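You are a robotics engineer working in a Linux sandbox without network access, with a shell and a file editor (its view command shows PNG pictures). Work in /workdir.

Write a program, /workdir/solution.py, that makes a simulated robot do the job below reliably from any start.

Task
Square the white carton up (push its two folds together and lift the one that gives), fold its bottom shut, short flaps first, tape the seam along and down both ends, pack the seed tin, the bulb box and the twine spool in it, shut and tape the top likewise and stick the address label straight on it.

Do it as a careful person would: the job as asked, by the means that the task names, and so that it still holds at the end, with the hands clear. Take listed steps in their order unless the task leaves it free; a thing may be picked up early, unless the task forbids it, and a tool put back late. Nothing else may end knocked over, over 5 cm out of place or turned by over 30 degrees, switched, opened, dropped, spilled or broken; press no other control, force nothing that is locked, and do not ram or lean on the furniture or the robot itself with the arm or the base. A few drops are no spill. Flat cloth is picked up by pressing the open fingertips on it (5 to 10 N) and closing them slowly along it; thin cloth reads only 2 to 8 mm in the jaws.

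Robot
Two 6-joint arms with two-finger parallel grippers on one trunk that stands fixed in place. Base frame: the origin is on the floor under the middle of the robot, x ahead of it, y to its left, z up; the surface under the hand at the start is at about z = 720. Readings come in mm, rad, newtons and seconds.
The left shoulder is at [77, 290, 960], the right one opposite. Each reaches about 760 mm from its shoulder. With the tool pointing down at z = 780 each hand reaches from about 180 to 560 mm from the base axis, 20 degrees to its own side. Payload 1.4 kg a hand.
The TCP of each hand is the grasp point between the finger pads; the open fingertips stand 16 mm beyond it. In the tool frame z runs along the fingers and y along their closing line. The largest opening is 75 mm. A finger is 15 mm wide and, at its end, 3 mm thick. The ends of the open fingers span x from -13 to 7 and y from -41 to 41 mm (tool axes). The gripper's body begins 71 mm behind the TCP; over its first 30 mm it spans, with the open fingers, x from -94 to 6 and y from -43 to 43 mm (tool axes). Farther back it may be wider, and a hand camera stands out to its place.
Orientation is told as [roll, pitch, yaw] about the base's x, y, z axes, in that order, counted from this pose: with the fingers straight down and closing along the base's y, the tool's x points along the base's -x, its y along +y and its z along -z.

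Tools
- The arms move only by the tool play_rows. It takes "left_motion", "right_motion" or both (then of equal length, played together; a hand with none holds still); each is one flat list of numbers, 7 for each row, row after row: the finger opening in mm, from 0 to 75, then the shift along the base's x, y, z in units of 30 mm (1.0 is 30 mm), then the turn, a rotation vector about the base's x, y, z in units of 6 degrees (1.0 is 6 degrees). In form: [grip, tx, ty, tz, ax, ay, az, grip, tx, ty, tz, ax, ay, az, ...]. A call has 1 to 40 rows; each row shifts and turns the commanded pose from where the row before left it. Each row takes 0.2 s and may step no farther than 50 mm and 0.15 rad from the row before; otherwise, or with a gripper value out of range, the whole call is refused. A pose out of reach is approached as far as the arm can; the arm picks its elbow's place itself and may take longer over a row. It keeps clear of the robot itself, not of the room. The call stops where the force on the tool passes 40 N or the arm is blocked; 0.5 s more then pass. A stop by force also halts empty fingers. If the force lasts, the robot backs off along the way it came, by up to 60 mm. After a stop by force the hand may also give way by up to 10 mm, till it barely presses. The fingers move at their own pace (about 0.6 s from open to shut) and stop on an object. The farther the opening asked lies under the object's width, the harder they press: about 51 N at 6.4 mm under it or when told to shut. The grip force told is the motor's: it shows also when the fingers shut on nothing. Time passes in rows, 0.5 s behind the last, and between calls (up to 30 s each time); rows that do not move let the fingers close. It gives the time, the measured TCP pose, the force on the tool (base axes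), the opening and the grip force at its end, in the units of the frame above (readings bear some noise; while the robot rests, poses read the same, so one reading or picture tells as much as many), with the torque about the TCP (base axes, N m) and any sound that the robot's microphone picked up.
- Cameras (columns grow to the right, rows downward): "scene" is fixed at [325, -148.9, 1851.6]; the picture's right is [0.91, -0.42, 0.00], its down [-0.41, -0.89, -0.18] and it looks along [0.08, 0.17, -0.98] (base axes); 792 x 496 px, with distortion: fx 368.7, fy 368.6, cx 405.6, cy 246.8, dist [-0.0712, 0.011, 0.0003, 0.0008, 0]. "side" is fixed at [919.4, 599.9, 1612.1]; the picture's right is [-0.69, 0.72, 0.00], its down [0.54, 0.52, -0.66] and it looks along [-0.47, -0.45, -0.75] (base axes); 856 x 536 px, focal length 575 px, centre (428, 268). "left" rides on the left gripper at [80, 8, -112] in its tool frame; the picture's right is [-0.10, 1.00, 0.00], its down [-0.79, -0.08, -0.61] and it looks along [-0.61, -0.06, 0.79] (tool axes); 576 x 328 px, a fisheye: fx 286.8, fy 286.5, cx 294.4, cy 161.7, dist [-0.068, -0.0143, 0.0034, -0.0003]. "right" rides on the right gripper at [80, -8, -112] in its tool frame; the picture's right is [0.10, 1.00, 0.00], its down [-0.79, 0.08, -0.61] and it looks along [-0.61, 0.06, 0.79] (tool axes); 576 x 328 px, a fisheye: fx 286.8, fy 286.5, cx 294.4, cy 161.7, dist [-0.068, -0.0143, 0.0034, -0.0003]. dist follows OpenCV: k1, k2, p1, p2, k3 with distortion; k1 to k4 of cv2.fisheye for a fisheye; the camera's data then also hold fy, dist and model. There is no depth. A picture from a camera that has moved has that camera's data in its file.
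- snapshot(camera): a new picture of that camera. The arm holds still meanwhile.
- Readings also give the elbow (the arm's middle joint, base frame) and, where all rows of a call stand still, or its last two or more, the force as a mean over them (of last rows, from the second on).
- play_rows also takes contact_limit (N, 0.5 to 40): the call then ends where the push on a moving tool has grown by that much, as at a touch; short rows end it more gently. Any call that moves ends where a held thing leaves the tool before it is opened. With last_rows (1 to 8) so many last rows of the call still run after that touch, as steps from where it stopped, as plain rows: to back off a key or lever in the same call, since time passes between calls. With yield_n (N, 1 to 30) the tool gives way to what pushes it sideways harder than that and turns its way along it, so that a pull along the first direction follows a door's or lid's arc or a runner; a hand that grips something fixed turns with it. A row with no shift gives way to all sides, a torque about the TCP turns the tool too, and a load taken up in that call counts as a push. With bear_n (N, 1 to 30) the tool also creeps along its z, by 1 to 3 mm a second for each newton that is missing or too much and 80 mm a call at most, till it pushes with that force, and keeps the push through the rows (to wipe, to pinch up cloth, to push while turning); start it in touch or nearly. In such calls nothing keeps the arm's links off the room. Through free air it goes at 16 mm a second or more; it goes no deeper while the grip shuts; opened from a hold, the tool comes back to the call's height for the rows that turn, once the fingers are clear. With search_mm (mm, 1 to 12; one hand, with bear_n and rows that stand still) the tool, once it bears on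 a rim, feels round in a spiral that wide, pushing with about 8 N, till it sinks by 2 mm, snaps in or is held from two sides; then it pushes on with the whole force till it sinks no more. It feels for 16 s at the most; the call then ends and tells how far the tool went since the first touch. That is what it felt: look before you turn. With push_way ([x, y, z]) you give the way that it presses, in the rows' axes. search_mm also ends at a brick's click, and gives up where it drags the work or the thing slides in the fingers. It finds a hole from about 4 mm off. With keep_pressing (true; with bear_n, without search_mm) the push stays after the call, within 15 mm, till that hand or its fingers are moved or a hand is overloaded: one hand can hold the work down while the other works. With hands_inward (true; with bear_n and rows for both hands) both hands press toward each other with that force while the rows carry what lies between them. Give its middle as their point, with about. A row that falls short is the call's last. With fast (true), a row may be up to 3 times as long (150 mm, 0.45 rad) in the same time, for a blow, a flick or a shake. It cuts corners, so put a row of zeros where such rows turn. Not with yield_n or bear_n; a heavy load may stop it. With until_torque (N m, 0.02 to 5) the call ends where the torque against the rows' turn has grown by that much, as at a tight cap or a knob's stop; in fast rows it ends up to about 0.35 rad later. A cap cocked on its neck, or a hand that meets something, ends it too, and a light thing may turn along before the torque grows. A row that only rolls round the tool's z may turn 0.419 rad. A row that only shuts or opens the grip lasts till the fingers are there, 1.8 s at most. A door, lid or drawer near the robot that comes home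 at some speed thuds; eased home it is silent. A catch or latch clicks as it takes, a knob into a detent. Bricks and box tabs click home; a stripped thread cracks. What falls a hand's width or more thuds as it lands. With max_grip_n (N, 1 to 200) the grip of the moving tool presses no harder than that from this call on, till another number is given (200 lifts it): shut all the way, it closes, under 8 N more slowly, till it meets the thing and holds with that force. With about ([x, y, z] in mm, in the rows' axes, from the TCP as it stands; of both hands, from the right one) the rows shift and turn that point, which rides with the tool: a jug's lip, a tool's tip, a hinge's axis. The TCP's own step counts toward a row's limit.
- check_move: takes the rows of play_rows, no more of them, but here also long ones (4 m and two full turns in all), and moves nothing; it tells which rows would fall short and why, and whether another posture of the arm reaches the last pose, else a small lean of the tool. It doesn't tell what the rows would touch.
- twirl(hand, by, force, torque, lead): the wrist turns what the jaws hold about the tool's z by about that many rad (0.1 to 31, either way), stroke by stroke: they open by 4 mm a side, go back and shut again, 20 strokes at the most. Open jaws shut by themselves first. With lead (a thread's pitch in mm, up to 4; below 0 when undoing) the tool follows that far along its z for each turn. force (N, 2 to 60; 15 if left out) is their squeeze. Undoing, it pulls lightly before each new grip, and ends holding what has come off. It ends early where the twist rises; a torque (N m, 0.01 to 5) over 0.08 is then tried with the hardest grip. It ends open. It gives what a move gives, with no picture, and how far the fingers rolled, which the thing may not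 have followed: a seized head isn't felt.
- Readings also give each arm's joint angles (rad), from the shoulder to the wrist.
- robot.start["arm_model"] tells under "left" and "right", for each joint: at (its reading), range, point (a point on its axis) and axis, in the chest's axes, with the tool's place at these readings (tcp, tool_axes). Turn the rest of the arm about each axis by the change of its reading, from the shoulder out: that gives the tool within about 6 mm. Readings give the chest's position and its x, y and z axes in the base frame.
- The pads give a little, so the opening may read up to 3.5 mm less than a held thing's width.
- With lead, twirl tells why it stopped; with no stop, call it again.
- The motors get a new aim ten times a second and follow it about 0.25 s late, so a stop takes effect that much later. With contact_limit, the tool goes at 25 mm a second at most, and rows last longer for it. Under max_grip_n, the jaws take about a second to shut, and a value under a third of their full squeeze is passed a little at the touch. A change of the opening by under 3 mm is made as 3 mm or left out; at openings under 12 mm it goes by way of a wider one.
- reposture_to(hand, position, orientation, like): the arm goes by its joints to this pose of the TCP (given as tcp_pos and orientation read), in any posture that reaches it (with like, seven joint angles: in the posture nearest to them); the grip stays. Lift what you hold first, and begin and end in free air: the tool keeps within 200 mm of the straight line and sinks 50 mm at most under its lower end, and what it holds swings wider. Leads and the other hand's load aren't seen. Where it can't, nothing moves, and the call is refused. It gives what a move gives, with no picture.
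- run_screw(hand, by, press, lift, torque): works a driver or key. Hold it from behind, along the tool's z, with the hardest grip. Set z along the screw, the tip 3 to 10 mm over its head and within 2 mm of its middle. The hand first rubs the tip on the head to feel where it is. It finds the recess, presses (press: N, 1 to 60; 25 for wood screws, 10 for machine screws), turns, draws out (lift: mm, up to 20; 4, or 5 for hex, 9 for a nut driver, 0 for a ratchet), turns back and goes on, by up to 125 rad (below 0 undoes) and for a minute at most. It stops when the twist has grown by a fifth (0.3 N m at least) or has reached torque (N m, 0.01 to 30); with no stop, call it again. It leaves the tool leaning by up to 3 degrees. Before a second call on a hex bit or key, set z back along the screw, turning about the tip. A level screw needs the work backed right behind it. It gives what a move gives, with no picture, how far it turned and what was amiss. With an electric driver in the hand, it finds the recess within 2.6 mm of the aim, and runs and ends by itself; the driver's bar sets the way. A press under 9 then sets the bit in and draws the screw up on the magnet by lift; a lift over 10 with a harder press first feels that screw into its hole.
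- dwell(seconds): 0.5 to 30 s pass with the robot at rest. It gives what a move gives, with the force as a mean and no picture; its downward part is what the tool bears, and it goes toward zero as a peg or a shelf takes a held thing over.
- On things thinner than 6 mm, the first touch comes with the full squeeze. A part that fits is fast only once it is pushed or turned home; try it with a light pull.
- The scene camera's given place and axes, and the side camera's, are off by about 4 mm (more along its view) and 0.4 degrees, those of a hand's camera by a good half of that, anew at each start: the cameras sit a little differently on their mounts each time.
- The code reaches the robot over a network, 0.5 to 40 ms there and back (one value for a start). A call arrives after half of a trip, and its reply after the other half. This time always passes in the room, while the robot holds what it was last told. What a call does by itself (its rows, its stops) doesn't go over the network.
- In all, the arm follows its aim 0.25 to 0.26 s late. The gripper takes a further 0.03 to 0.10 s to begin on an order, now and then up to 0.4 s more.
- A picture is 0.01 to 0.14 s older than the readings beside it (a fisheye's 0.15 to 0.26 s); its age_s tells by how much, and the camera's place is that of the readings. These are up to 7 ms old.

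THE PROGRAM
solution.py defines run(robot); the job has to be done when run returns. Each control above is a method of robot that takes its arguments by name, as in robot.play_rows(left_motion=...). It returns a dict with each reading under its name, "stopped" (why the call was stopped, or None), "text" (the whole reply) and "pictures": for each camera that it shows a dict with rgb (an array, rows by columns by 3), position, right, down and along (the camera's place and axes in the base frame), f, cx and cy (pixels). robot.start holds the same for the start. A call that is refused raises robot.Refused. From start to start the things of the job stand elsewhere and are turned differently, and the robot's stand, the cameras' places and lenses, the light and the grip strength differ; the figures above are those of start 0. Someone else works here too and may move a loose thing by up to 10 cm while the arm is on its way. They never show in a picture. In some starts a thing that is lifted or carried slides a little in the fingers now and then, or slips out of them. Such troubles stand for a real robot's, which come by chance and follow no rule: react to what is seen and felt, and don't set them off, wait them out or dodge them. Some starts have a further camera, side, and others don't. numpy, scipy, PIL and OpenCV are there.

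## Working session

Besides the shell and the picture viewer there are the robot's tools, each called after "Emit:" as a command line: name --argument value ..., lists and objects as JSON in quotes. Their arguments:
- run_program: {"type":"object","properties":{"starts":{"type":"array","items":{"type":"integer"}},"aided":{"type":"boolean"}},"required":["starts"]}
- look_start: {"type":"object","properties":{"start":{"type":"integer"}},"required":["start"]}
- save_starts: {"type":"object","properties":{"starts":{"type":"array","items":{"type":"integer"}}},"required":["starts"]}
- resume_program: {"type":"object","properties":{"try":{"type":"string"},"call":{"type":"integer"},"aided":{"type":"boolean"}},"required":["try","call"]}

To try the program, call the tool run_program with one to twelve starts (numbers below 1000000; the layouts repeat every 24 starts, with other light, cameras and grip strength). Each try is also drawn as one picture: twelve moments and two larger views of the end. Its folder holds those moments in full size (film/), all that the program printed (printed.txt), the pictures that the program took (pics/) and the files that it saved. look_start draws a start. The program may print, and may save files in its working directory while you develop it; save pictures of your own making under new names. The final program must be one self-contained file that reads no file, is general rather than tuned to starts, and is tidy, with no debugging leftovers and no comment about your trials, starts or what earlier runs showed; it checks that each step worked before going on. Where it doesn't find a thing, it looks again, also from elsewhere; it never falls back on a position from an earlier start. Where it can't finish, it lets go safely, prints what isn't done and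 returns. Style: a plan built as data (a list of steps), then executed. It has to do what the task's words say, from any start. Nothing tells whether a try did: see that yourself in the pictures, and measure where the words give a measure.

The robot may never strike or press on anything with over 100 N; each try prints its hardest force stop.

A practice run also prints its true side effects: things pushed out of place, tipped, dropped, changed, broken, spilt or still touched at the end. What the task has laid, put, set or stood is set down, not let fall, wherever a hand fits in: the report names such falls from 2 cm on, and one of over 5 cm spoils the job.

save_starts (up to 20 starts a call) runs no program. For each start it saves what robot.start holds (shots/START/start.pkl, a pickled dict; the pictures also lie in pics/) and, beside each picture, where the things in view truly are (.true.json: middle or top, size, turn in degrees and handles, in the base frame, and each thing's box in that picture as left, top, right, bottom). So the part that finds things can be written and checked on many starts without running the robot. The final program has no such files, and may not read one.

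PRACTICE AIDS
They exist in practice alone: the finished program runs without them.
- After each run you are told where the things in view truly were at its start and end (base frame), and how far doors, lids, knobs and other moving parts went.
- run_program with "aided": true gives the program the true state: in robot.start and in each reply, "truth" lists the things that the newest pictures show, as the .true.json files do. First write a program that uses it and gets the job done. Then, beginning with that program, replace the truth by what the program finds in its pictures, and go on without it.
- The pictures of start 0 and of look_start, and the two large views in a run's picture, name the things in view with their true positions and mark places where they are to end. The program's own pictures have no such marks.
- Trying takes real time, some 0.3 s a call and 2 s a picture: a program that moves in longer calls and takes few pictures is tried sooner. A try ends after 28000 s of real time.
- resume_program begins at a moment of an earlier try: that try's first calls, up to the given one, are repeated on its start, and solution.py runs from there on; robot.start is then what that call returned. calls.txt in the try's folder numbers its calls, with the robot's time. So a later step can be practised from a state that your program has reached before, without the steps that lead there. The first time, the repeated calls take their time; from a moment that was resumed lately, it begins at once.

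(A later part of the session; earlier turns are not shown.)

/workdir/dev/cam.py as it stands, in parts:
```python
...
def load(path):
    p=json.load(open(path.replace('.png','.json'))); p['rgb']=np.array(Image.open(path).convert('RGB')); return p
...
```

Emit:
run_program --starts '[9]' --aided true

```text
start 9: the program ran to its end; ended at 86 s after 60 calls; force stops 1, the hardest at 67 N; side effects: none; picture: runs/007_start9/film.png
truly, at the start (base frame, mm): white carton middle [463.0, 48.0, 722.0], turned -80.0 degrees; seed tin middle [467.0, -377.0, 734.0], turned -94.0 degrees; white carton inside top [419.0, 40.0, 798.0], turned -80.0 degrees; bulb box middle [556.0, -482.0, 740.0], turned -179.0 degrees; twine spool middle [499.0, 547.0, 740.0], turned 79.0 degrees; address label middle [635.0, -251.0, 795.0], turned -99.0 degrees; red tape gun middle [598.0, 292.0, 749.0], turned 7.0 degrees
truly, at the end (base frame, mm): seed tin middle [467.0, -377.0, 734.0], turned -94.0 degrees; white carton inside top [419.0, 40.0, 798.0], turned -80.0 degrees; bulb box middle [556.0, -482.0, 740.0], turned -179.0 degrees; twine spool middle [499.0, 547.0, 740.0], turned 79.0 degrees; address label middle [635.0, -251.0, 795.0], turned -99.0 degrees; white carton right bottom flap middle [410.0, -144.0, 724.0], turned to -0.0 degrees (shut 90.0, open 0.0); white carton left wall middle [458.0, 78.0, 728.0], turned to 2.0 degrees (shut 90.0, open 0.0); white carton left bottom flap middle [374.0, 63.0, 728.0], turned to 0.0 degrees (shut 90.0, open 0.0); white carton back bottom flap middle [401.0, -115.0, 731.0], turned to 0.0 degrees (shut 90.0, open 0.0); white carton right wall middle [494.0, -130.0, 724.0], turned to 2.0 degrees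 (shut 90.0, open 0.0); white carton left top flap middle [542.0, 92.0, 728.0], turned to 0.0 degrees (shut 90.0, open 0.0); white carton front bottom flap middle [376.0, 33.0, 722.0], turned to 0.0 degrees (shut 90.0, open 0.0); white carton back wall middle [489.0, -100.0, 731.0], turned to 178.0 degrees (shut 90.0, open 0.0); white carton front top flap middle [551.0, 63.0, 722.0], turned to 0.0 degrees (shut 90.0, open 0.0); red tape gun middle [598.0, 292.0, 749.0], turned 7.0 degrees; white carton back top flap middle [577.0, -85.0, 731.0], turned to 0.0 degrees (shut 90.0, open 0.0)
truly, parts that move: white carton left wall turns from 90 (shut) to 0 (open) degrees: 2 at the start, 2 to 2 on the way, 2 at the end; white carton left top flap turns from 90 (shut) to 0 (open) degrees: 0 at the start, 0 to 0 on the way, 0 at the end; white carton front top flap turns from 90 (shut) to 0 (open) degrees: 0 at the start, 0 to 0 on the way, 0 at the end; white carton left bottom flap turns from 90 (shut) to 0 (open) degrees: 0 at the start, 0 to 0 on the way, 0 at the end; white carton front bottom flap turns from 90 (shut) to 0 (open) degrees: 0 at the start, 0 to 0 on the way, 0 at the end; white carton back wall turns from 90 (shut) to 0 (open) degrees: 178 at the start, 178 to 178 on the way, 178 at the end; white carton back top flap turns from 90 (shut) to 0 (open) degrees: 0 at the start, 0 to 0 on the way, 0 at the end; white carton back bottom flap turns from 90 (shut) to 0 (open) degrees: 0 at the start, 0 to 0 on the way, 0 at the end
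EXC
```

```bash
cd /workdir; d=$(ls -d runs/* | tail -1); cat $d/log.txt
```

```text
[0 0s] == step 0 begin
[2 2s] == step 1 cal
[53 72s] == step 2 gauge
[53 72s] errors [ -0.2  -0.2   0.7  -2.7   0.4  -1.  -11.6   0.2   6.5  -1.7   0.5   5.   -0.2  -0.2  -0.1] [-0.1 -0.7  0.1  2.6  1.7 -2.1  6.3  9.3 -2.  -0.7  1.1 -1.8 -0.2  0.  -0.1] flat [469.4 -24.9] -80.0581868431015
[53 72s] == step 3 touch
[54 77s] above l tip[411.2 202.9 737.1] lag[ 8.8 -2.9  2.9] dq[ 0.3 -0.1  0.7  1.1  0.3 -0. ] w0.0 F[0.6 0.  2.4]; r tip[ 412.3 -269.9  736.9] lag[ 7.5 -0.2  3. ] dq[ 0.3  0.2  0.2  1.2 -0.  -0.4] w0.0 F[ 0.5 -0.2  1.9];
[55 78s] touch l tip[415.6 201.1 721.5] lag[  4.5  -1.1 -13.5] dq[ 0.3 -3.   0.4  3.3  0.1 -0.2] w0.0 F[-7.4  2.2 17.8]; r tip[ 417.8 -269.6  719.4] lag[  1.9  -0.4 -11.5] dq[ 0.3 -2.5 -0.1  3.  -0.  -0.5] w0.0 F[-5.2 -1.4 18.5];
[57 82s] above l tip[407.6 204.1 732.1] lag[12.4 -4.1  7.9] dq[ 0.   0.1  0.7  1.9  0.  -0.4] w0.0 F[ 0.4 -1.4  1.5]; r tip[ 407.7 -269.8  731.9] lag[12.2 -0.2  7.9] dq[-0.1  0.2  0.5  2.  -0.4 -0.6] w0.0 F[-0.1  1.   2.2];
[58 84s] STOP stopped in row 5 (left hand): the force on the tool passed its limit at 67 N (the readings are from after the stop); the commanded pose is now the measured one
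[58 84s] TEXT ['stops so far: 1, the hardest at 67 N', 'stopped in row 5 (left hand): the force on the tool passed its limit at 67 N (the readings are from after the stop); the commanded pose is now the measured one']
[59 85s] TEXT ['stops so far: 1, the hardest at 67 N']
[60 86s] TEXT ['stops so far: 1, the hardest at 67 N']
[60 86s] Traceback (most recent call last):
  File "solution.py", line 631, in run
    log('== step',i,step[0]); step[1](job,*step[2:])
                              ~~~~~~~^^^^^^^^^^^^^^^
  File "solution.py", line 641, in touch
    j.move({a:shift(z=-12)@T[a] for a in j.arms},speed=40); st(j,'touch')
    ~~~~~~^^^^^^^^^^^^^^^^^^^^^^^^^^^^^^^^^^^^^^^^^^^^^^^^
  File "solution.py", line 331, in move
    raise Failed(f"a move was stopped ({stopped})")
<run_path>.Failed: a move was stopped (stopped in row 5 (left hand): the force on the tool passed its limit at 67 N (the readings are from after the stop); the commanded pose is now the measured one)
```

```bash
cd /workdir; ls; ls dev dev/src runs; wc -l dev/src/*.py
```

```text
dev
pics
runs
shots
solution.py
start0
v
dev:
build.py
cam.py
e1.py
fiterr.py
fiterr2.py
gunsearch.py
harness.py
kin.py
kin0.py
m.py
pnp.py
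pnp2.py
probe_calib.py
sol.py
src
t_flat.py
views.py

dev/src:
00_head.py
10_camera.py
20_arm.py
30_flat.py
50_job.py

runs:
003_start0
004_start0
005_start0
005_start14
005_start9
006_start0
006_start13
006_start7
007_start9
   92 dev/src/00_head.py
   60 dev/src/10_camera.py
  229 dev/src/20_arm.py
  126 dev/src/30_flat.py
   43 dev/src/50_job.py
  550 total
```

```bash
cd /workdir; cat dev/src/00_head.py dev/src/10_camera.py dev/src/20_arm.py
```

```text
"""Set up a flat carton, pack it, tape it shut and label it, with two soft-jointed arms.

Lengths are in mm and angles in degrees (joint angles in rad). A pose is a 4 x 4 matrix.
"""
import time

import cv2
import numpy as np
from scipy import ndimage
from scipy.optimize import least_squares
from scipy.spatial.transform import Rotation

TABLE = 720.0
X, Y, Z = np.eye(3)
inverse = np.linalg.inv
norm = np.linalg.norm


class Failed(Exception):
    """A step did not work."""


# ---------------------------------------------------------------- geometry

def unit(vector):
    vector = np.asarray(vector, float)
    return vector / (norm(vector, axis=-1, keepdims=True) + 1e-12)


def wrap(angle, period=360.0):
    return (angle + period / 2) % period - period / 2


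def sin(angle):
    return np.sin(np.radians(angle))


def cos(angle):
    return np.cos(np.radians(angle))


def bearing(vector):
    return np.degrees(np.arctan2(vector[1], vector[0]))


def shift(x=0.0, y=0.0, z=0.0):
    pose = np.eye(4)
    pose[:3, 3] = x, y, z
    return pose


def rx(angle):
    c, s = cos(angle), sin(angle)
    return np.array([[1, 0, 0, 0], [0, c, -s, 0], [0, s, c, 0], [0, 0, 0, 1.0]])


def ry(angle):
    c, s = cos(angle), sin(angle)
    return np.array([[c, 0, s, 0], [0, 1, 0, 0], [-s, 0, c, 0], [0, 0, 0, 1.0]])


def rz(angle):
    c, s = cos(angle), sin(angle)
    return np.array([[c, -s, 0, 0], [s, c, 0, 0], [0, 0, 1, 0], [0, 0, 0, 1.0]])


def twist(six):
    """The pose made of a shift and a rotation vector."""
    pose = shift(*six[:3])
    pose[:3, :3] = cv2.Rodrigues(np.radians(np.asarray(six[3:], float)))[0]
    return pose


def nudged(pose, six):
    """The pose shifted, and turned about its own origin, in the base's axes."""
    result = shift(*(pose[:3, 3] + six[:3]))
    result[:3, :3] = twist(six)[:3, :3] @ pose[:3, :3]
    return result


def difference(start, end):
    """The six numbers that nudge one pose onto the other."""
    turn = Rotation.from_matrix(end[:3, :3] @ start[:3, :3].T).as_rotvec(degrees=True)
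    return np.r_[end[:3, 3] - start[:3, 3], turn]


def carry(pose, points):
    return np.asarray(points, float) @ pose[:3, :3].T + pose[:3, 3]


def on_table(x, y, yaw):
    return shift(x, y, TABLE) @ rz(yaw)
# ---------------------------------------------------------------- pictures

class Picture:
    """An image together with its camera's lens and pose."""

    def __init__(self, data, pose=None):
        self.rgb = np.asarray(data["rgb"], np.uint8)
        self.grey = cv2.GaussianBlur(self.rgb.astype(np.float32).mean(2), (0, 0), 0.7)
        self.focal = np.array([data["f"], data.get("fy", data["f"])])
        self.centre = np.array([data["cx"], data["cy"]])
        self.fisheye = data.get("model") == "fisheye"
        self.dist = np.r_[data.get("dist", []), np.zeros(5)]
        self.usable = np.ones(self.grey.shape, np.uint8)
        if pose is None:
            pose = np.eye(4)
            pose[:3] = np.stack([data[key] for key in ("right", "down", "along", "position")], 1)
        self.pose = pose

    def project(self, points, pose=None):
        x, y, z = np.moveaxis(carry(inverse(self.pose if pose is None else pose), points), -1, 0)
        k = self.dist
        if self.fisheye:
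            radius = np.maximum(np.hypot(x, y), 1e-9)
            angle = np.minimum(np.arctan2(radius, z), 1.6)
            gain = angle * np.polyval([k[3], k[2], k[1], k[0], 1], angle ** 2) / radius
            u, v = x * gain, y * gain
        else:
            x, y = x / np.maximum(z, 1), y / np.maximum(z, 1)
            r2 = x * x + y * y
            gain = np.polyval([k[4], k[1], k[0], 1], r2)
            u = x * gain + 2 * k[2] * x * y + k[3] * (r2 + 2 * x * x)
            v = y * gain + 2 * k[3] * x * y + k[2] * (r2 + 2 * y * y)
        return np.stack([u, v], -1) * self.focal + self.centre

    def colours(self, points):
        """The colours seen at a grid of points; black where the picture has none."""
        pixels = self.project(points).astype(np.float32)
        seen = cv2.remap(self.usable, pixels, None, cv2.INTER_NEAREST)
        return cv2.remap(self.rgb, pixels, None, cv2.INTER_LINEAR) * seen[..., None]

    def profiles(self, points, along, outward, reach, pose=None, image=None):
        """Brightness across edges, in quarter-pixel steps, with its pixels and normals."""
        middle = self.project(points, pose)
        tangent = unit(self.project(points + along, pose) - middle)
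        normal = tangent[:, ::-1] * [1, -1]
        normal *= np.sign(((self.project(points + outward, pose) - middle) * normal).sum(1))[:, None]
        pixels = middle[:, None] + normal[:, None] * np.arange(-reach, reach + 0.01, 0.25)[:, None]
        image = self.grey if image is None else image
        values = np.mean([read_at(image, pixels + step * tangent[:, None]) for step in (-2.4, -0.8, 0.8, 2.4)], 0)
        return values, pixels, normal, read_at(self.usable, pixels, 0).min(1) > 0


def read_at(image, pixels, order=1):
    return ndimage.map_coordinates(image, [pixels[..., 1], pixels[..., 0]], order=order)


def grid(pose, xs, ys):
    """Points in the pose's xy plane, as rows along x."""
    x, y = np.meshgrid(xs, ys)
    return carry(pose, np.stack([x, y, np.zeros_like(x)], -1))
# ---------------------------------------------------------------- arms

JOINT_LOW = np.array([-2.583, -1.536, 0.035, -1.536, 0.035, -2.059])
JOINT_HIGH = np.array([3.019, 2.059, 3.054, 1.536, 3.107, 2.059])
UPPER_ARM, FOREARM, ELBOW_KINK = 264.0, np.hypot(245, 60), np.arctan2(60, 245)
FLANGE = shift(166.3, 0, -44) @ ry(90)
STIFFNESS = np.array([80.0, 80, 80, 10, 10, 10])          # of the motors, N m / rad
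GIVE = np.radians([0.07, 0.07, 0.08, 0.55, 0.55, 0.55])   # behind the motors, rad / N m
BACKLASH = np.radians([0.15, 0, 0, 0, 0.1, 0.12])
FINGERTIP = 16.0
PARKED = np.array([-1.0, -0.25, 1.95, 0.95, 1.57, 0.0])


def tool(tip, heading=0.0, tilt=0.0, roll=0.0):
    """The hand with its fingertips at a point, tilted from upright to point toward a heading."""
    return shift(*tip) @ rz(heading) @ ry(-tilt) @ rz(roll) @ ry(180) @ shift(z=-FINGERTIP)


class Arm:
    """One arm: its kinematics, its errors as calibrated, and what it was last told."""

    def __init__(self, name, side):
        self.name, self.side = name, side
        self.base = np.array([60, 300 * side, 960.0])
        self.mount = shift(79.55, 7.75 * side, -112) @ rz(5.6 * side) @ ry(-37.8) @ rz(90)
        self.errors = np.zeros(15)      # joint zeros, the base's place, the camera's mount
        self.friction = np.radians([0.42, 1.35, 1.2, 1.4, 1.05, 0.95])
        self.droop = np.radians([0.0, 0.2, 0.2, 0.0, 0.0, 0.0])
        self.load = (0.0, np.zeros(3))  # weight in N and its place in the tool frame
        self.grip = 75.0
        self.way = np.zeros(6)          # the direction in which each joint last moved
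        self.aim = self.sent = self.joints = self.width = self.force = None

    def links(self, q):
        """The frames of the six joints and of the tool."""
        a, s = np.degrees(q), self.side
        frames = [shift(*self.base) @ rz(-s * a[0])]
        for step in (shift(20) @ ry(a[1]), shift(z=UPPER_ARM) @ ry(a[2] - 90), shift(245, 0, 60) @ ry(a[3]),
                     shift(74) @ rz(s * (a[4] - 90)), rx(-s * a[5]), FLANGE):
            frames.append(frames[-1] @ step)
        return frames

    def solve(self, pose):
        """Nominal joint angles for a pose, and their margin to the limits (negative: out of reach)."""
        wrist = carry(pose, [-44, 0, -166.3]) - self.base
        yaw = bearing(wrist)
        fingers = (rz(-yaw) @ pose)[:3, 2]
        pitch = np.radians(wrap(bearing([fingers[0], -fingers[2]]) - 60) + 60)
        swing = np.arcsin(np.clip(fingers[1], -1, 1))
        out, up = norm(wrist[:2]) - 20 - 74 * np.cos(pitch), wrist[2] + 74 * np.sin(pitch)
        bend = (out ** 2 + up ** 2 - UPPER_ARM ** 2 - FOREARM ** 2) / (2 * UPPER_ARM * FOREARM)
        elbow = np.arccos(np.clip(bend, -1, 0.995))
        shoulder = np.arctan2(out, up) - np.arctan2(FOREARM * np.sin(elbow), UPPER_ARM + FOREARM * np.cos(elbow))
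        rest = (rz(yaw) @ ry(np.degrees(pitch)) @ rz(np.degrees(swing))).T @ pose @ ry(-90)
        q = np.array([-self.side * np.radians(yaw), shoulder, elbow + ELBOW_KINK,
                      pitch + np.pi / 2 - shoulder - elbow - ELBOW_KINK, np.pi / 2 + self.side * swing,
                      -self.side * np.arctan2(rest[2, 1], rest[1, 1])])
        return q, min((q - JOINT_LOW).min(), (JOINT_HIGH - q).min(), 2 * (0.98 - bend))

    def jacobian(self, frames, point):
        """How a point of the tool moves with each joint, in m / rad."""
        axes = np.array([-self.side * frames[0][:3, 2], frames[1][:3, 1], frames[2][:3, 1], frames[3][:3, 1],
                         self.side * frames[4][:3, 2], -self.side * frames[5][:3, 0]])
        return np.cross(axes, point - np.array([frame[:3, 3] for frame in frames[:6]])) / 1000

    def load_torque(self, frames):
        return -self.load[0] * self.jacobian(frames, carry(frames[6], self.load[1]))[:, 2]

    def sag(self, q):
        """How far gravity bends each joint beyond its motor's reading."""
        frames = self.links(q)
        torque = self.load_torque(frames)
        for weight, link, place in ((12, 2, (0, 0, 0)), (6, 3, (0, 0, 0)), (5, 4, (0, 0, 0)), (7, 6, (-40, 0, -105))):
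            torque[:link] -= weight * self.jacobian(frames, carry(frames[link], place))[:link, 2]
        return torque * GIVE

    def true_pose(self, bent, errors=None):
        errors = self.errors if errors is None else errors
        return shift(*errors[6:9]) @ self.links(bent + np.radians(errors[:6]))[6]

    def camera_pose(self, bent, errors=None):
        errors = self.errors if errors is None else errors
        return self.true_pose(bent, errors) @ nudged(self.mount, errors[9:15])

    def joints_for(self, pose):
        """The motor angles that truly bring the tool to a pose, and their margin."""
        q, margin = self.solve(shift(*-self.errors[6:9]) @ pose)
        q = q - np.radians(self.errors[:6]) - self.sag(q)
        return q, min(margin + 0.1, (q - JOINT_LOW).min(), (JOINT_HIGH - q).min(), q[2] - ELBOW_KINK - 0.2)

    @property
    def bent(self):
        return self.joints + self.sag(self.joints) - BACKLASH * self.way

    @property
    def pose(self):
        """Where the tool is."""
        return self.true_pose(self.bent)

    @property
    def goal(self):
        """Where the tool was last sent."""
        return self.true_pose(self.aim + self.sag(self.aim))

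    @property
    def tip(self):
        return carry(self.pose, Z * FINGERTIP)

    @property
    def lag(self):
        """How far the fingertips are held back from their goal."""
        return carry(self.goal, Z * FINGERTIP) - self.tip

    def leg(self, start, target, count):
        """Joint angles along a straight leg to a pose, or to other joint angles."""
        parts = np.arange(1, count + 1) / count
        if target.ndim == 1:
            return [start + (target - start) * part for part in parts]
        origin = self.true_pose(start + self.sag(start))
        whole = difference(origin, target)
        path = [self.joints_for(nudged(origin, whole * part)) for part in parts]
        if min(margin for _, margin in path) < -0.12:
            raise Failed(f"the {self.name} hand cannot reach {target[:3, 3].round()}")
        return [q for q, _ in path]

    def command(self, q, way):
        """The pose to ask for so that the joints, against friction and load, come to q."""
        q = q + self.friction * way - self.droop - self.load_torque(self.links(q)) / STIFFNESS
        return self.links(np.clip(q, JOINT_LOW + 0.01, JOINT_HIGH - 0.01))[6]


class Rig:
    """Both arms and the cameras."""

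    def __init__(self, robot):
        self.robot = robot
        self.left, self.right = self.arms = Arm("left", 1), Arm("right", -1)
        self.read(robot.start)
        for arm in self.arms:
            arm.aim, arm.sent = arm.joints, arm.links(arm.joints)[6]

    def read(self, reply):
        for arm in self.arms:
            arm.joints = np.delete(reply[arm.name + "_joint angles"], 2)
            arm.width = reply[arm.name + "_width"]
            arm.force = np.array(reply[arm.name + "_ft_force"])
        return reply["stopped"]

    def wait(self, seconds=0.5):
        self.read(self.robot.dwell(seconds=seconds))

    def anchor(self, arm, q):
        """Send the arm to joint angles by an absolute order, so that its command is known."""
        pose = arm.links(q)[6]
        angles = Rotation.from_matrix((pose @ ry(180))[:3, :3]).as_euler("xyz")
        self.read(self.robot.reposture_to(hand=arm.name, position=pose[:3, 3].tolist(), orientation=angles.tolist(),
                                          like=np.insert(q, 2, 0).tolist()))
        arm.aim, arm.sent, arm.way = q, pose, np.zeros(6)

    def move(self, *legs, speed=150.0, **options):
        """Play legs one after another.

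        A leg maps arms to a pose, joint angles, a finger opening or a pair (pose, opening),
        and may have its own "speed" in mm/s.
        """
        moving = [arm for arm in self.arms if any(arm in leg for leg in legs)]
        rows = [row for leg in legs for row in self.rows(moving, leg, leg.get("speed", speed))]
        for first in range(0, len(rows), 40):
            motions = {arm.name + "_motion": [float(v) for row in rows[first:first + 40] for v in row[i]]
                       for i, arm in enumerate(moving)}
            stopped = self.read(self.robot.play_rows(**motions, **options))
            if stopped:
                for arm in moving:
                    self.anchor(arm, arm.joints)
                raise Failed(f"a move was stopped ({stopped})")

    def rows(self, moving, leg, speed):
        """The rows of one leg, with the arms' aims brought up to date."""
        targets, count = {}, 1
        for arm in moving:
            order = leg.get(arm, ())
            targets[arm] = arm.aim
            for part in order if isinstance(order, tuple) else (order,):
                if np.ndim(part):
                    targets[arm] = part
                else:
                    count = max(count, int(abs(part - arm.grip) / 25) + 1)
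                    arm.grip = float(part)
            end = targets[arm] if targets[arm].ndim == 2 else arm.true_pose(targets[arm])
            whole = difference(arm.goal, end)
            if targets[arm] is not arm.aim:
                count = max(count, int(np.ceil(max(norm(whole[:3]), 3 * norm(whole[3:])) / (0.2 * speed))))
        while True:
            plans = [self.plan(arm, arm.leg(arm.aim, targets[arm], count)) for arm in moving]
            steps = np.array([plan[0] for plan in plans])
            excess = max(norm(steps[..., :3], axis=2).max() / 48, norm(steps[..., 3:], axis=2).max() / 8.3)
            if excess <= 1:
                break
            if count > 300:
                raise Failed("no smooth way for the arms")
            count = int(count * min(excess, 1.5)) + 1
        for arm, (_, aim, way, sent) in zip(moving, plans):
            arm.aim, arm.way, arm.sent = aim, way, sent
        return [[np.r_[arm.grip, step[:3] / 30, step[3:] / 6] for arm, step in zip(moving, row)]
                for index, row in enumerate(steps.swapaxes(0, 1)) if index >= 2 or abs(row).max() > 1e-6]

    @staticmethod
    def plan(arm, path):
        """Steps of the commanded pose along a joint path; the first two only take up the friction."""
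        aim, way, poses = arm.aim, arm.way, [arm.sent]
        for q in path:
            way = np.clip(way + (q - aim) / np.radians(0.15), -1, 1)
            if len(poses) == 1:
                slack = difference(arm.sent, arm.command(aim, way))
                size = max(norm(slack[:3]) / 45, norm(slack[3:]) / 8)
                parts = (0, 0) if size < 0.1 else (0, 1) if size < 1 else (min(0.5, 1 / size), min(1, 2 / size))
                poses += [nudged(arm.sent, slack * part) for part in parts]
            poses.append(arm.command(q, way))
            aim = q
        return [difference(a, b) for a, b in zip(poses, poses[1:])], aim, way, poses[-1]

    def scene(self):
        return Picture(self.robot.snapshot(camera="scene")["pictures"]["scene"])

    def glance(self, *arms):
        """Pictures from hand cameras, once the arms have come to rest."""
        self.wait()
        return [Picture(self.robot.snapshot(camera=arm.name)["pictures"][arm.name], arm.camera_pose(arm.bent))
                for arm in arms]
```

```bash
cd /workdir; cat dev/src/30_flat.py dev/src/50_job.py; cat dev/harness.py dev/e1.py dev/build.py
```

```text
# ---------------------------------------------------------------- the flat carton, and calibration on it
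# Its frame: x from the fold that stays on the table to the fold that gives, y toward the top flaps.

def flat_features():
    """Points on the flat carton's outline and dark lines: place, outward normal, is it a line."""
    lines = [((-180, -42), (-180, 42), -X, 0), ((180.3, -45), (180.3, 45), X, 0), ((-31, -40), (-31, 40), X, 1)]
    for s in (1, -1):
        lines += [((-172, s * 122.6), (-38, s * 122.6), s * Y, 0), ((-24, s * 126.7), (172, s * 126.7), s * Y, 0),
                  ((-176.9, s * 54), (-176.9, s * 118), -X, 0), ((177, s * 56), (177, s * 122), X, 0),
                  ((-31.1, s * 56), (-31.1, s * 118), X, 1),
                  ((-170, s * 46.8), (-40, s * 46.8), Y, 1), ((-20, s * 50.7), (170, s * 50.7), Y, 1)]
    rows = []
    for start, end, normal, dark in lines:
        for x, y in np.linspace(start, end, int(norm(np.subtract(end, start)) / 7)):
            rows.append([x, y, np.interp(x, [-180, -30], [7, 12.3]), *normal, dark])
    rows = np.array(rows)
    return rows[:, :3], rows[:, 3:6], rows[:, 6] > 0


FLAT_POINTS, FLAT_NORMALS, FLAT_LINES = flat_features()
FLAT_SLOTS = FLAT_LINES & (abs(FLAT_POINTS[:, 1]) > 55)


def match_flat(picture, camera, flat, reach):
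    """Where the flat carton's features show, within some pixels of where they are expected."""
    points, outward = carry(flat, FLAT_POINTS), FLAT_NORMALS @ flat[:3, :3].T
    values, pixels, normals, usable = picture.profiles(points, np.cross(outward, Z), outward, reach + 3, camera)
    strength = np.where(FLAT_LINES[:, None], (values[:, 24:] + values[:, :-24]) / 2 - values[:, 12:-12],
                        values[:, 10:-14] - values[:, 14:-10])
    best = strength.argmax(1)
    found = usable & (strength.max(1) > 2.5) & (best > 0) & (best < strength.shape[1] - 1)
    if reach > 6 or not picture.fisheye:
        found &= ~FLAT_LINES | FLAT_SLOTS
    else:   # a cut edge that faces the camera shows its thickness
        found &= FLAT_LINES | (((camera[:3, 3] - points) * outward).sum(1) < 0) | (FLAT_NORMALS[:, 1] != 0)
    return FLAT_POINTS[found], pixels[np.arange(len(best)), best + 12][found], normals[found]


def fit_flat(picture, poses, start, reaches):
    """Fit numbers from which poses() makes the camera's and the flat carton's pose."""
    for reach in reaches:
        points, pixels, normals = match_flat(picture, *poses(start), reach)

        def misfit(x):
            camera, flat = poses(x)
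            return np.r_[((picture.project(carry(flat, points), camera) - pixels) * normals).sum(1),
                         (x - start) * reach / 300]
        fit = least_squares(misfit, start, loss="cauchy", f_scale=reach / 6, max_nfev=15)
        start = fit.x
    return fit, int((abs(fit.fun[:-len(start)]) < 0.8).sum())


def find_flat(picture):
    """The flat carton's pose in a picture from above, or None."""
    xs, ys = np.arange(50, 900, 4.0), np.arange(-520, 520, 4.0)
    view = picture.colours(grid(shift(z=TABLE + 10), xs, ys)).min(2).astype(np.float32)
    view = cv2.GaussianBlur(np.log(view + 20), (0, 0), 0.8)
    slopes = [cv2.Sobel(view, -1, *order) / 8 for order in ((1, 0), (0, 1))]
    damping = np.hypot(*slopes) + 0.04
    layers = [slope / damping for slope in slopes] + [np.clip(4 * (cv2.medianBlur(view, 5) - view), 0, 0.5)]
    best = (-np.inf,)
    for yaw in range(-180, 180, 2):
        cells = np.round(carry(rz(yaw), FLAT_POINTS)[:, :2] / 4).astype(int) + 56
        weights = np.c_[-carry(rz(yaw), FLAT_NORMALS)[:, :2] * ~FLAT_LINES[:, None], 3 * FLAT_SLOTS]
        score = 0
        for layer, weight in zip(layers, weights.T):
            kernel = np.zeros((113, 113), np.float32)
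            np.add.at(kernel, (cells[:, 1], cells[:, 0]), weight)
            score = score + cv2.filter2D(layer, -1, kernel)
        row, column = np.unravel_index(score.argmax(), score.shape)
        best = max(best, (score.max(), xs[column], ys[row], yaw))
    fit, count = fit_flat(picture, lambda x: (picture.pose, on_table(*x)), np.array(best[1:]), (5, 3, 2))
    return on_table(*fit.x) if count > 90 else None


def locate_camera(picture, flat):
    """A hand camera's true pose from its view of the flat carton, and the weight of each direction; or None."""
    best = (0, None)
    for lean in [(0, 0)] + [(x, y) for x in (-4, 0, 4) for y in (-4, 0, 4) if x or y]:
        fit, count = fit_flat(picture, lambda x: (nudged(picture.pose, x), flat), np.array([0, 0, 0, *lean, 0.0]),
                              (28, 20, 12, 8, 5, 3, 2))
        if count > best[0]:
            best = count, fit
        if count > 150:
            break
    count, fit = best
    if count < 100:
        return None
    spread = inverse(fit.jac.T @ fit.jac) + np.diag([0.6, 0.6, 0.6, 0.15, 0.15, 0.15]) ** 2
    return nudged(picture.pose, fit.x), np.linalg.cholesky(inverse(spread)).T


def fingertip_pixels(arm, picture, backdrop):
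    """Where the tips of the open fingers show against the brightest backdrop seen."""
    tips = []
    for tip in ([6, -39.3, 15], [6, 39.3, 15]):
        u, v = picture.project(tip, arm.mount).astype(int)
        patch = cv2.resize(backdrop[v - 25:v + 45, u - 30:u + 30], None, fx=4, fy=4, interpolation=cv2.INTER_CUBIC)
        labels, _ = ndimage.label(patch < np.percentile(patch, [4, 60]).mean())
        rows, columns = np.nonzero(labels == np.bincount(labels[labels > 0]).argmax())
        end = rows < rows.min() + 12
        tips.append((tip, np.array([u - 30, v - 25]) + (np.array([columns[end].mean(), rows.min()]) - 1.5) / 4))
    return tips


def calibrate(arm, views, flat):
    """Fit the arm's errors to its camera's views (picture, joint angles) of the flat carton."""
    backdrop = np.max([picture.grey for picture, _ in views], 0)
    usable = ndimage.binary_erosion(backdrop > 0.55 * np.percentile(backdrop, 85), iterations=2).astype(np.uint8)
    lens = views[0][0]
    tips = fingertip_pixels(arm, lens, backdrop)
    usual = np.array([1, 1, 1, 3, 3, 3, 12, 12, 8, 2.5, 2.5, 2.5, 0.3, 0.3, 0.3])
    sights = []

    def misfit(errors):
        mount = nudged(arm.mount, errors[9:])
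        return np.concatenate([errors / usual] + [(lens.project(tip, mount) - pixel) / 0.7 for tip, pixel in tips]
                              + [weight @ difference(seen, arm.camera_pose(bent, errors))
                                 for bent, seen, weight in sights])
    for picture, bent in views:
        picture.usable, picture.pose = usable, arm.camera_pose(bent)
        found = locate_camera(picture, flat)
        if found:
            sights.append((bent, *found))
            arm.errors = least_squares(misfit, arm.errors, loss="soft_l1", f_scale=2).x
    return len(sights) >= 5 and np.median(abs(misfit(arm.errors))) < 2
# ---------------------------------------------------------------- the job

# Views of the flat carton for calibration: inward heading, tilt, roll, the camera's distance.
VIEWS = ((95, 40, -5, 400), (65, 30, 35, 350), (5, 55, 125, 390), (-20, 55, 175, 300),
         (-20, 30, 15, 360), (65, 10, -65, 370), (90, 50, -165, 400), (60, 55, -120, 380))


class Job(Rig):
    """The steps of the job, and what is known about the things on the table."""

    def __init__(self, robot):
        super().__init__(robot)
        self.flat = None

    def park(self, *arms):
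        self.move({arm: PARKED for arm in arms or self.arms}, speed=240)

    def begin(self):
        for arm in self.arms:
            self.anchor(arm, PARKED)

    def see_flat(self):
        for _ in range(3):
            self.flat = find_flat(self.scene())
            if self.flat is not None:
                return
            self.park()
        raise Failed("the flat carton is not to be seen")

    def calibrate_arms(self):
        self.see_flat()
        for arm in self.arms:
            views = []
            for heading, tilt, roll, distance in VIEWS:
                pose = tool((0, 0, 0), -arm.side * heading, tilt, -arm.side * roll)
                eye = self.flat[:3, 3] + 10 * Z - pose[:3, :3] @ unit([-0.42, 0, 0.9]) * distance
                q, margin = arm.solve(shift(*(eye - (pose @ arm.mount)[:3, 3])) @ pose)
                if margin > 0.04:
                    self.move({arm: q}, speed=240)
                    views.append((*self.glance(arm), arm.bent))
            self.park(arm)
            if not calibrate(arm, views, self.flat):
                raise Failed(f"the {arm.name} arm could not be calibrated")
# ================= dev harness
import pickle, os, sys, traceback, copy
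np.set_printoptions(precision=1,suppress=True,linewidth=200)
LOG=open('log.txt','w')
def log(*a):
    print(f'[{SPY.n} {SPY.t:.0f}s]',*a,file=LOG,flush=True)
class Spy:
    def __init__(s,robot): s.r=robot; s.start=robot.start; s.Refused=robot.Refused; s.n=0; s.t=0; s.truth={}; s.calls=[]; s.k=0; s.W=np.eye(4)
    def __getattr__(s,name):
        def call(**k):
            s.n+=1
            try: r=getattr(s.r,name)(**k)
            except s.Refused as e: log('REFUSED',name,e); raise
            s.t=r.get('time_s',s.t)
            if name=='snapshot':
                s.fresh={t['name']:t for t in r.get('truth',[])}; s.truth.update(s.fresh)
            if r.get('stopped'): log('STOP',r['stopped'])
            if name!='snapshot':
                extra=[l for l in r['text'].split('\n') if not l.startswith(('left_','right_','time_s','chest','left joints','right joints'))]
                if extra: log('TEXT',extra)
            s.calls.append((s.n,name,k,{a:b for a,b in r.items() if a not in('pictures','text')}))
            return r
        return call
SPY=None
def tr(job,*names,cams=('scene','side'),tag=''):
    """picture(s) + truth in the program's frame"""
    from PIL import Image
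    T={}
    for c in cams:
        r=SPY.snapshot(camera=c); T.update(SPY.fresh); d=r['pictures'][c]; im=d['rgb']
        if c in('scene','side'):
            p=Picture(d); ctr=np.array(FOCUS,float); u,v=p.project(ctr); h=p.focal[0]*FOCUS_R/norm(p.pose[:3,3]-ctr)
            up=p.project(ctr+[30,0,0])-[u,v]; ang=bearing(up)+90 if c=='scene' else 0
            M=cv2.getRotationMatrix2D((float(u),float(v)),float(ang),200/h); M[:,2]+=[200-u,200-v]; im=cv2.warpAffine(im,M,(400,400),flags=cv2.INTER_CUBIC)
        else: im=im[::-1,::-1]
        os.makedirs('v',exist_ok=True); Image.fromarray(im).save(f'v/{SPY.k:03d}_{tag}_{c}.png')
    SPY.k+=1; out=[]
    for n,t in T.items():
        m=n.replace('white carton ','')
        if 'now' in t and 'angles' in names: out.append(''.join(w[0] for w in m.split()[:2])+f"={t['now']:.0f}")
    out.sort()
    for n,t in T.items():
        m=n.replace('white carton ','')
        if m in names: out.append(f"| {m} {carry(SPY.W,t.get('centre',t.get('top')))} yaw {t.get('yaw')} tilt {t.get('tilt')} {t.get('foot_top_z','')}"+(f" h{carry(SPY.W,t['handles'][0])}" if 'handles' in t else ''))
    log(f'#{SPY.k-1}',tag,*out); return T
FOCUS=[460,0,800]; FOCUS_R=290
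def st(job,tag=''):
    log(tag,*[f'{a.name[0]} tip{a.tip} lag{a.lag} dq{np.degrees(a.joints-a.aim)} w{a.width} F{a.force};' for a in job.arms if norm(a.aim-PARKED)>.01])
def gauge(job):
    T=SPY.start.get('truth')
    if T:
        t={t['name']:t for t in T}['white carton inside']; F=shift(*t['top'][:2],TABLE)@rz(t['yaw'])@shift(75,44.3); SPY.W=job.flat@inverse(F)
    log('errors',job.left.errors,job.right.errors,'flat',job.flat[:2,3],bearing(job.flat[:,0]))
def run(robot):
    global SPY
    SPY=Spy(robot); steps=list(STEPS); first=0
    if 'from' in OPT:
        d,k=OPT['from'].split(':'); first=int(k)
        state=pickle.load(open(f'/workdir/runs/{d}/state{first}.pkl','rb'))
        job=Job.__new__(Job); job.__dict__.update(state['job']); job.robot=SPY
        job.left,job.right=job.arms=Arm('left',1),Arm('right',-1)
        for a,s in zip(job.arms,state['arms']): a.__dict__.update(s)
        SPY.n,SPY.W,SPY.t=state['n'],state['W'],state['t']
    else: job=Job(SPY)
    try:
        for i,step in enumerate(steps+[None]):
            if i<first: continue
            pickle.dump(dict(job={k:v for k,v in job.__dict__.items() if k not in('robot','left','right','arms')},arms=[a.__dict__ for a in job.arms],n=SPY.n,W=SPY.W,t=SPY.t),open(f'state{i}.pkl','wb'))
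            if step is None or str(i)==OPT.get('until'): log('== end',i); break
            log('== step',i,step[0]); step[1](job,*step[2:])
    except Exception:
        log(traceback.format_exc()[-900:]); print('EXC')
    pickle.dump(SPY.calls,open('calls.pkl','wb'))
def touch(j):
    for pts in (((420,200),(420,-270)),((600,170),(520,-560))):
      for tilt in (25,45):
        T={a:tool((*p,TABLE),bearing(np.array(p)-a.base[:2]),tilt) for a,p in zip(j.arms,pts)}
        j.move({a:(shift(z=110)@T[a],0) for a in j.arms},{a:shift(z=20)@T[a] for a in j.arms}); st(j,'above')
        j.move({a:shift(z=-12)@T[a] for a in j.arms},speed=40); st(j,'touch')
        j.move({a:shift(z=110)@T[a] for a in j.arms})
def drag(j):
    j.see_flat(); F=j.flat; G=on_table(460,-20,-90)
    def hands(F,z): return {a:tool(carry(F,[-a.side*120,0,z]),bearing(F[:,0])+90-a.side*30,25) for a in j.arms}
    j.move(hands(F,100),hands(F,30)); j.move(hands(F,-2),speed=40); st(j,'press'); tr(j,'inside','angles',tag='press')
    j.move(hands(G,-2),speed=40); st(j,'dragged');tr(j,'inside','angles',tag='drag')
    j.move(hands(G,60)); j.see_flat(); log(j.flat[:2,3],bearing(j.flat[:,0]))
def square(j):
    F=j.flat; L,R=j.arms
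    hl=lambda x,z: F@tool((x,0,z),0,30); hr=lambda x,z,t=35: F@tool((x,0,z),180,t)
    j.move({L:(hl(-200,60),50),R:(hr(205,60),50)}); j.move({L:hl(-200,-3),R:hr(205,0)},speed=50); st(j,'down')
    j.move({L:hl(-186,-3),R:hr(178,0)},speed=30); st(j,'in'); tr(j,'inside','angles',tag='in')
    for a0,a1 in ((0,10),(10,25),(25,45),(45,70),(70,90)):
        j.move(*[{R:hr(30+(148-a*.3)*cos(a)+5*sin(a),(148-a*.3)*sin(a),35+a*.25),L:F@tool((-186,0,-3),0,30+a*.25)} for a in np.linspace(a0,a1,4)[1:]],speed=50); st(j,a1); tr(j,'inside','angles',tag=f'a{a1}')
    j.move({R:hr(120,125,55)},speed=50); j.wait(2); tr(j,'inside','angles',tag='free')
STEPS=[('begin',Job.begin),('cal',Job.calibrate_arms),('gauge',gauge),('touch',touch),('drag',drag),('square',square)]
#!/usr/bin/env python3
"""build.py final | build.py dev [exp.py] [from=RUN:STEP] [until=STEP]"""
import sys,glob
src='\n\n'.join(open(f).read() for f in sorted(glob.glob('/workdir/dev/src/*.py')))
open('/workdir/dev/sol.py','w').write(src)
if len(sys.argv)>1:
    if sys.argv[1]=='dev':
        opt=dict(a.split('=',1) for a in sys.argv[2:] if '=' in a)
        src+='\n\nOPT=%r\n'%opt+open('/workdir/dev/harness.py').read()
        for a in sys.argv[2:]:
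            if '=' not in a: src+='\n'+open(a).read()
    open('/workdir/solution.py','w').write(src)
compile(src,'solution.py','exec')
```

View /workdir/start0/pics/000_side.png

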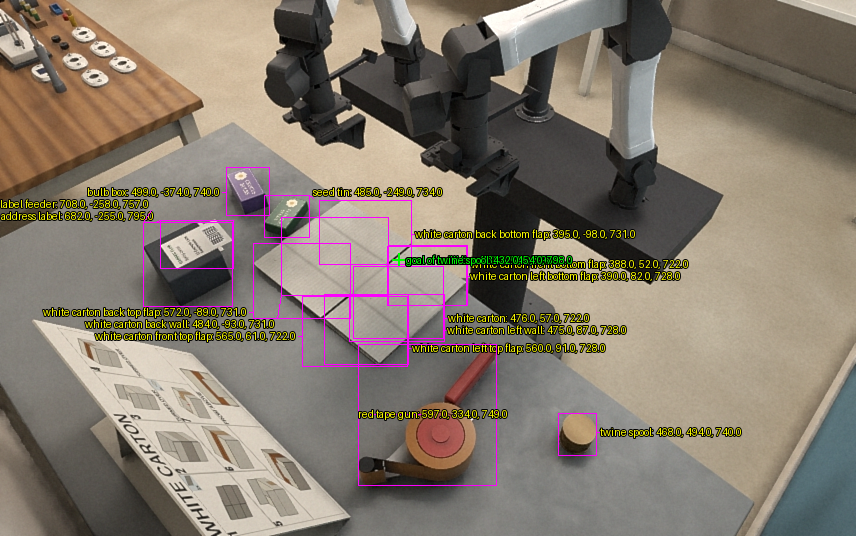

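```bash
cd /workdir; cat runs/007_start9/log.txt | cut -c1-330; python3 -c "
import json
for t in json.load(open('shots/9/pics/000_scene.true.json')): print(t)
" | cut -c1-420
```

```text
[0 0s] == step 0 begin
[2 2s] == step 1 cal
[53 72s] == step 2 gauge
[53 72s] errors [ -0.2  -0.2   0.7  -2.7   0.4  -1.  -11.6   0.2   6.5  -1.7   0.5   5.   -0.2  -0.2  -0.1] [-0.1 -0.7  0.1  2.6  1.7 -2.1  6.3  9.3 -2.  -0.7  1.1 -1.8 -0.2  0.  -0.1] flat [469.4 -24.9] -80.0581868431015
[53 72s] == step 3 touch
[54 77s] above l tip[411.2 202.9 737.1] lag[ 8.8 -2.9  2.9] dq[ 0.3 -0.1  0.7  1.1  0.3 -0. ] w0.0 F[0.6 0.  2.4]; r tip[ 412.3 -269.9  736.9] lag[ 7.5 -0.2  3. ] dq[ 0.3  0.2  0.2  1.2 -0.  -0.4] w0.0 F[ 0.5 -0.2  1.9];
[55 78s] touch l tip[415.6 201.1 721.5] lag[  4.5  -1.1 -13.5] dq[ 0.3 -3.   0.4  3.3  0.1 -0.2] w0.0 F[-7.4  2.2 17.8]; r tip[ 417.8 -269.6  719.4] lag[  1.9  -0.4 -11.5] dq[ 0.3 -2.5 -0.1  3.  -0.  -0.5] w0.0 F[-5.2 -1.4 18.5];
[57 82s] above l tip[407.6 204.1 732.1] lag[12.4 -4.1  7.9] dq[ 0.   0.1  0.7  1.9  0.  -0.4] w0.0 F[ 0.4 -1.4  1.5]; r tip[ 407.7 -269.8  731.9] lag[12.2 -0.2  7.9] dq[-0.1  0.2  0.5  2.  -0.4 -0.6] w0.0 F[-0.1  1.   2.2];
[58 84s] STOP stopped in row 5 (left hand): the force on the tool passed its limit at 67 N (the readings are from after the stop); the commanded pose is now the measured one
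[58 84s] TEXT ['stops so far: 1, the hardest at 67 N', 'stopped in row 5 (left hand): the force on the tool passed its limit at 67 N (the readings are from after the stop); the commanded pose is now the measured one']
[59 85s] TEXT ['stops so far: 1, the hardest at 67 N']
[60 86s] TEXT ['stops so far: 1, the hardest at 67 N']
[60 86s] Traceback (most recent call last):
  File "solution.py", line 631, in run
    log('== step',i,step[0]); step[1](job,*step[2:])
                              ~~~~~~~^^^^^^^^^^^^^^^
  File "solution.py", line 641, in touch
    j.move({a:shift(z=-12)@T[a] for a in j.arms},speed=40); st(j,'touch')
    ~~~~~~^^^^^^^^^^^^^^^^^^^^^^^^^^^^^^^^^^^^^^^^^^^^^^^^
  File "solution.py", line 331, in move
    raise Failed(f"a move was stopped ({stopped})")
<run_path>.Failed: a move was stopped (stopped in row 5 (left hand): the force on the tool passed its limit at 67 N (the readings are from after the stop); the commanded pose is now the measured one)

time_s
things
```

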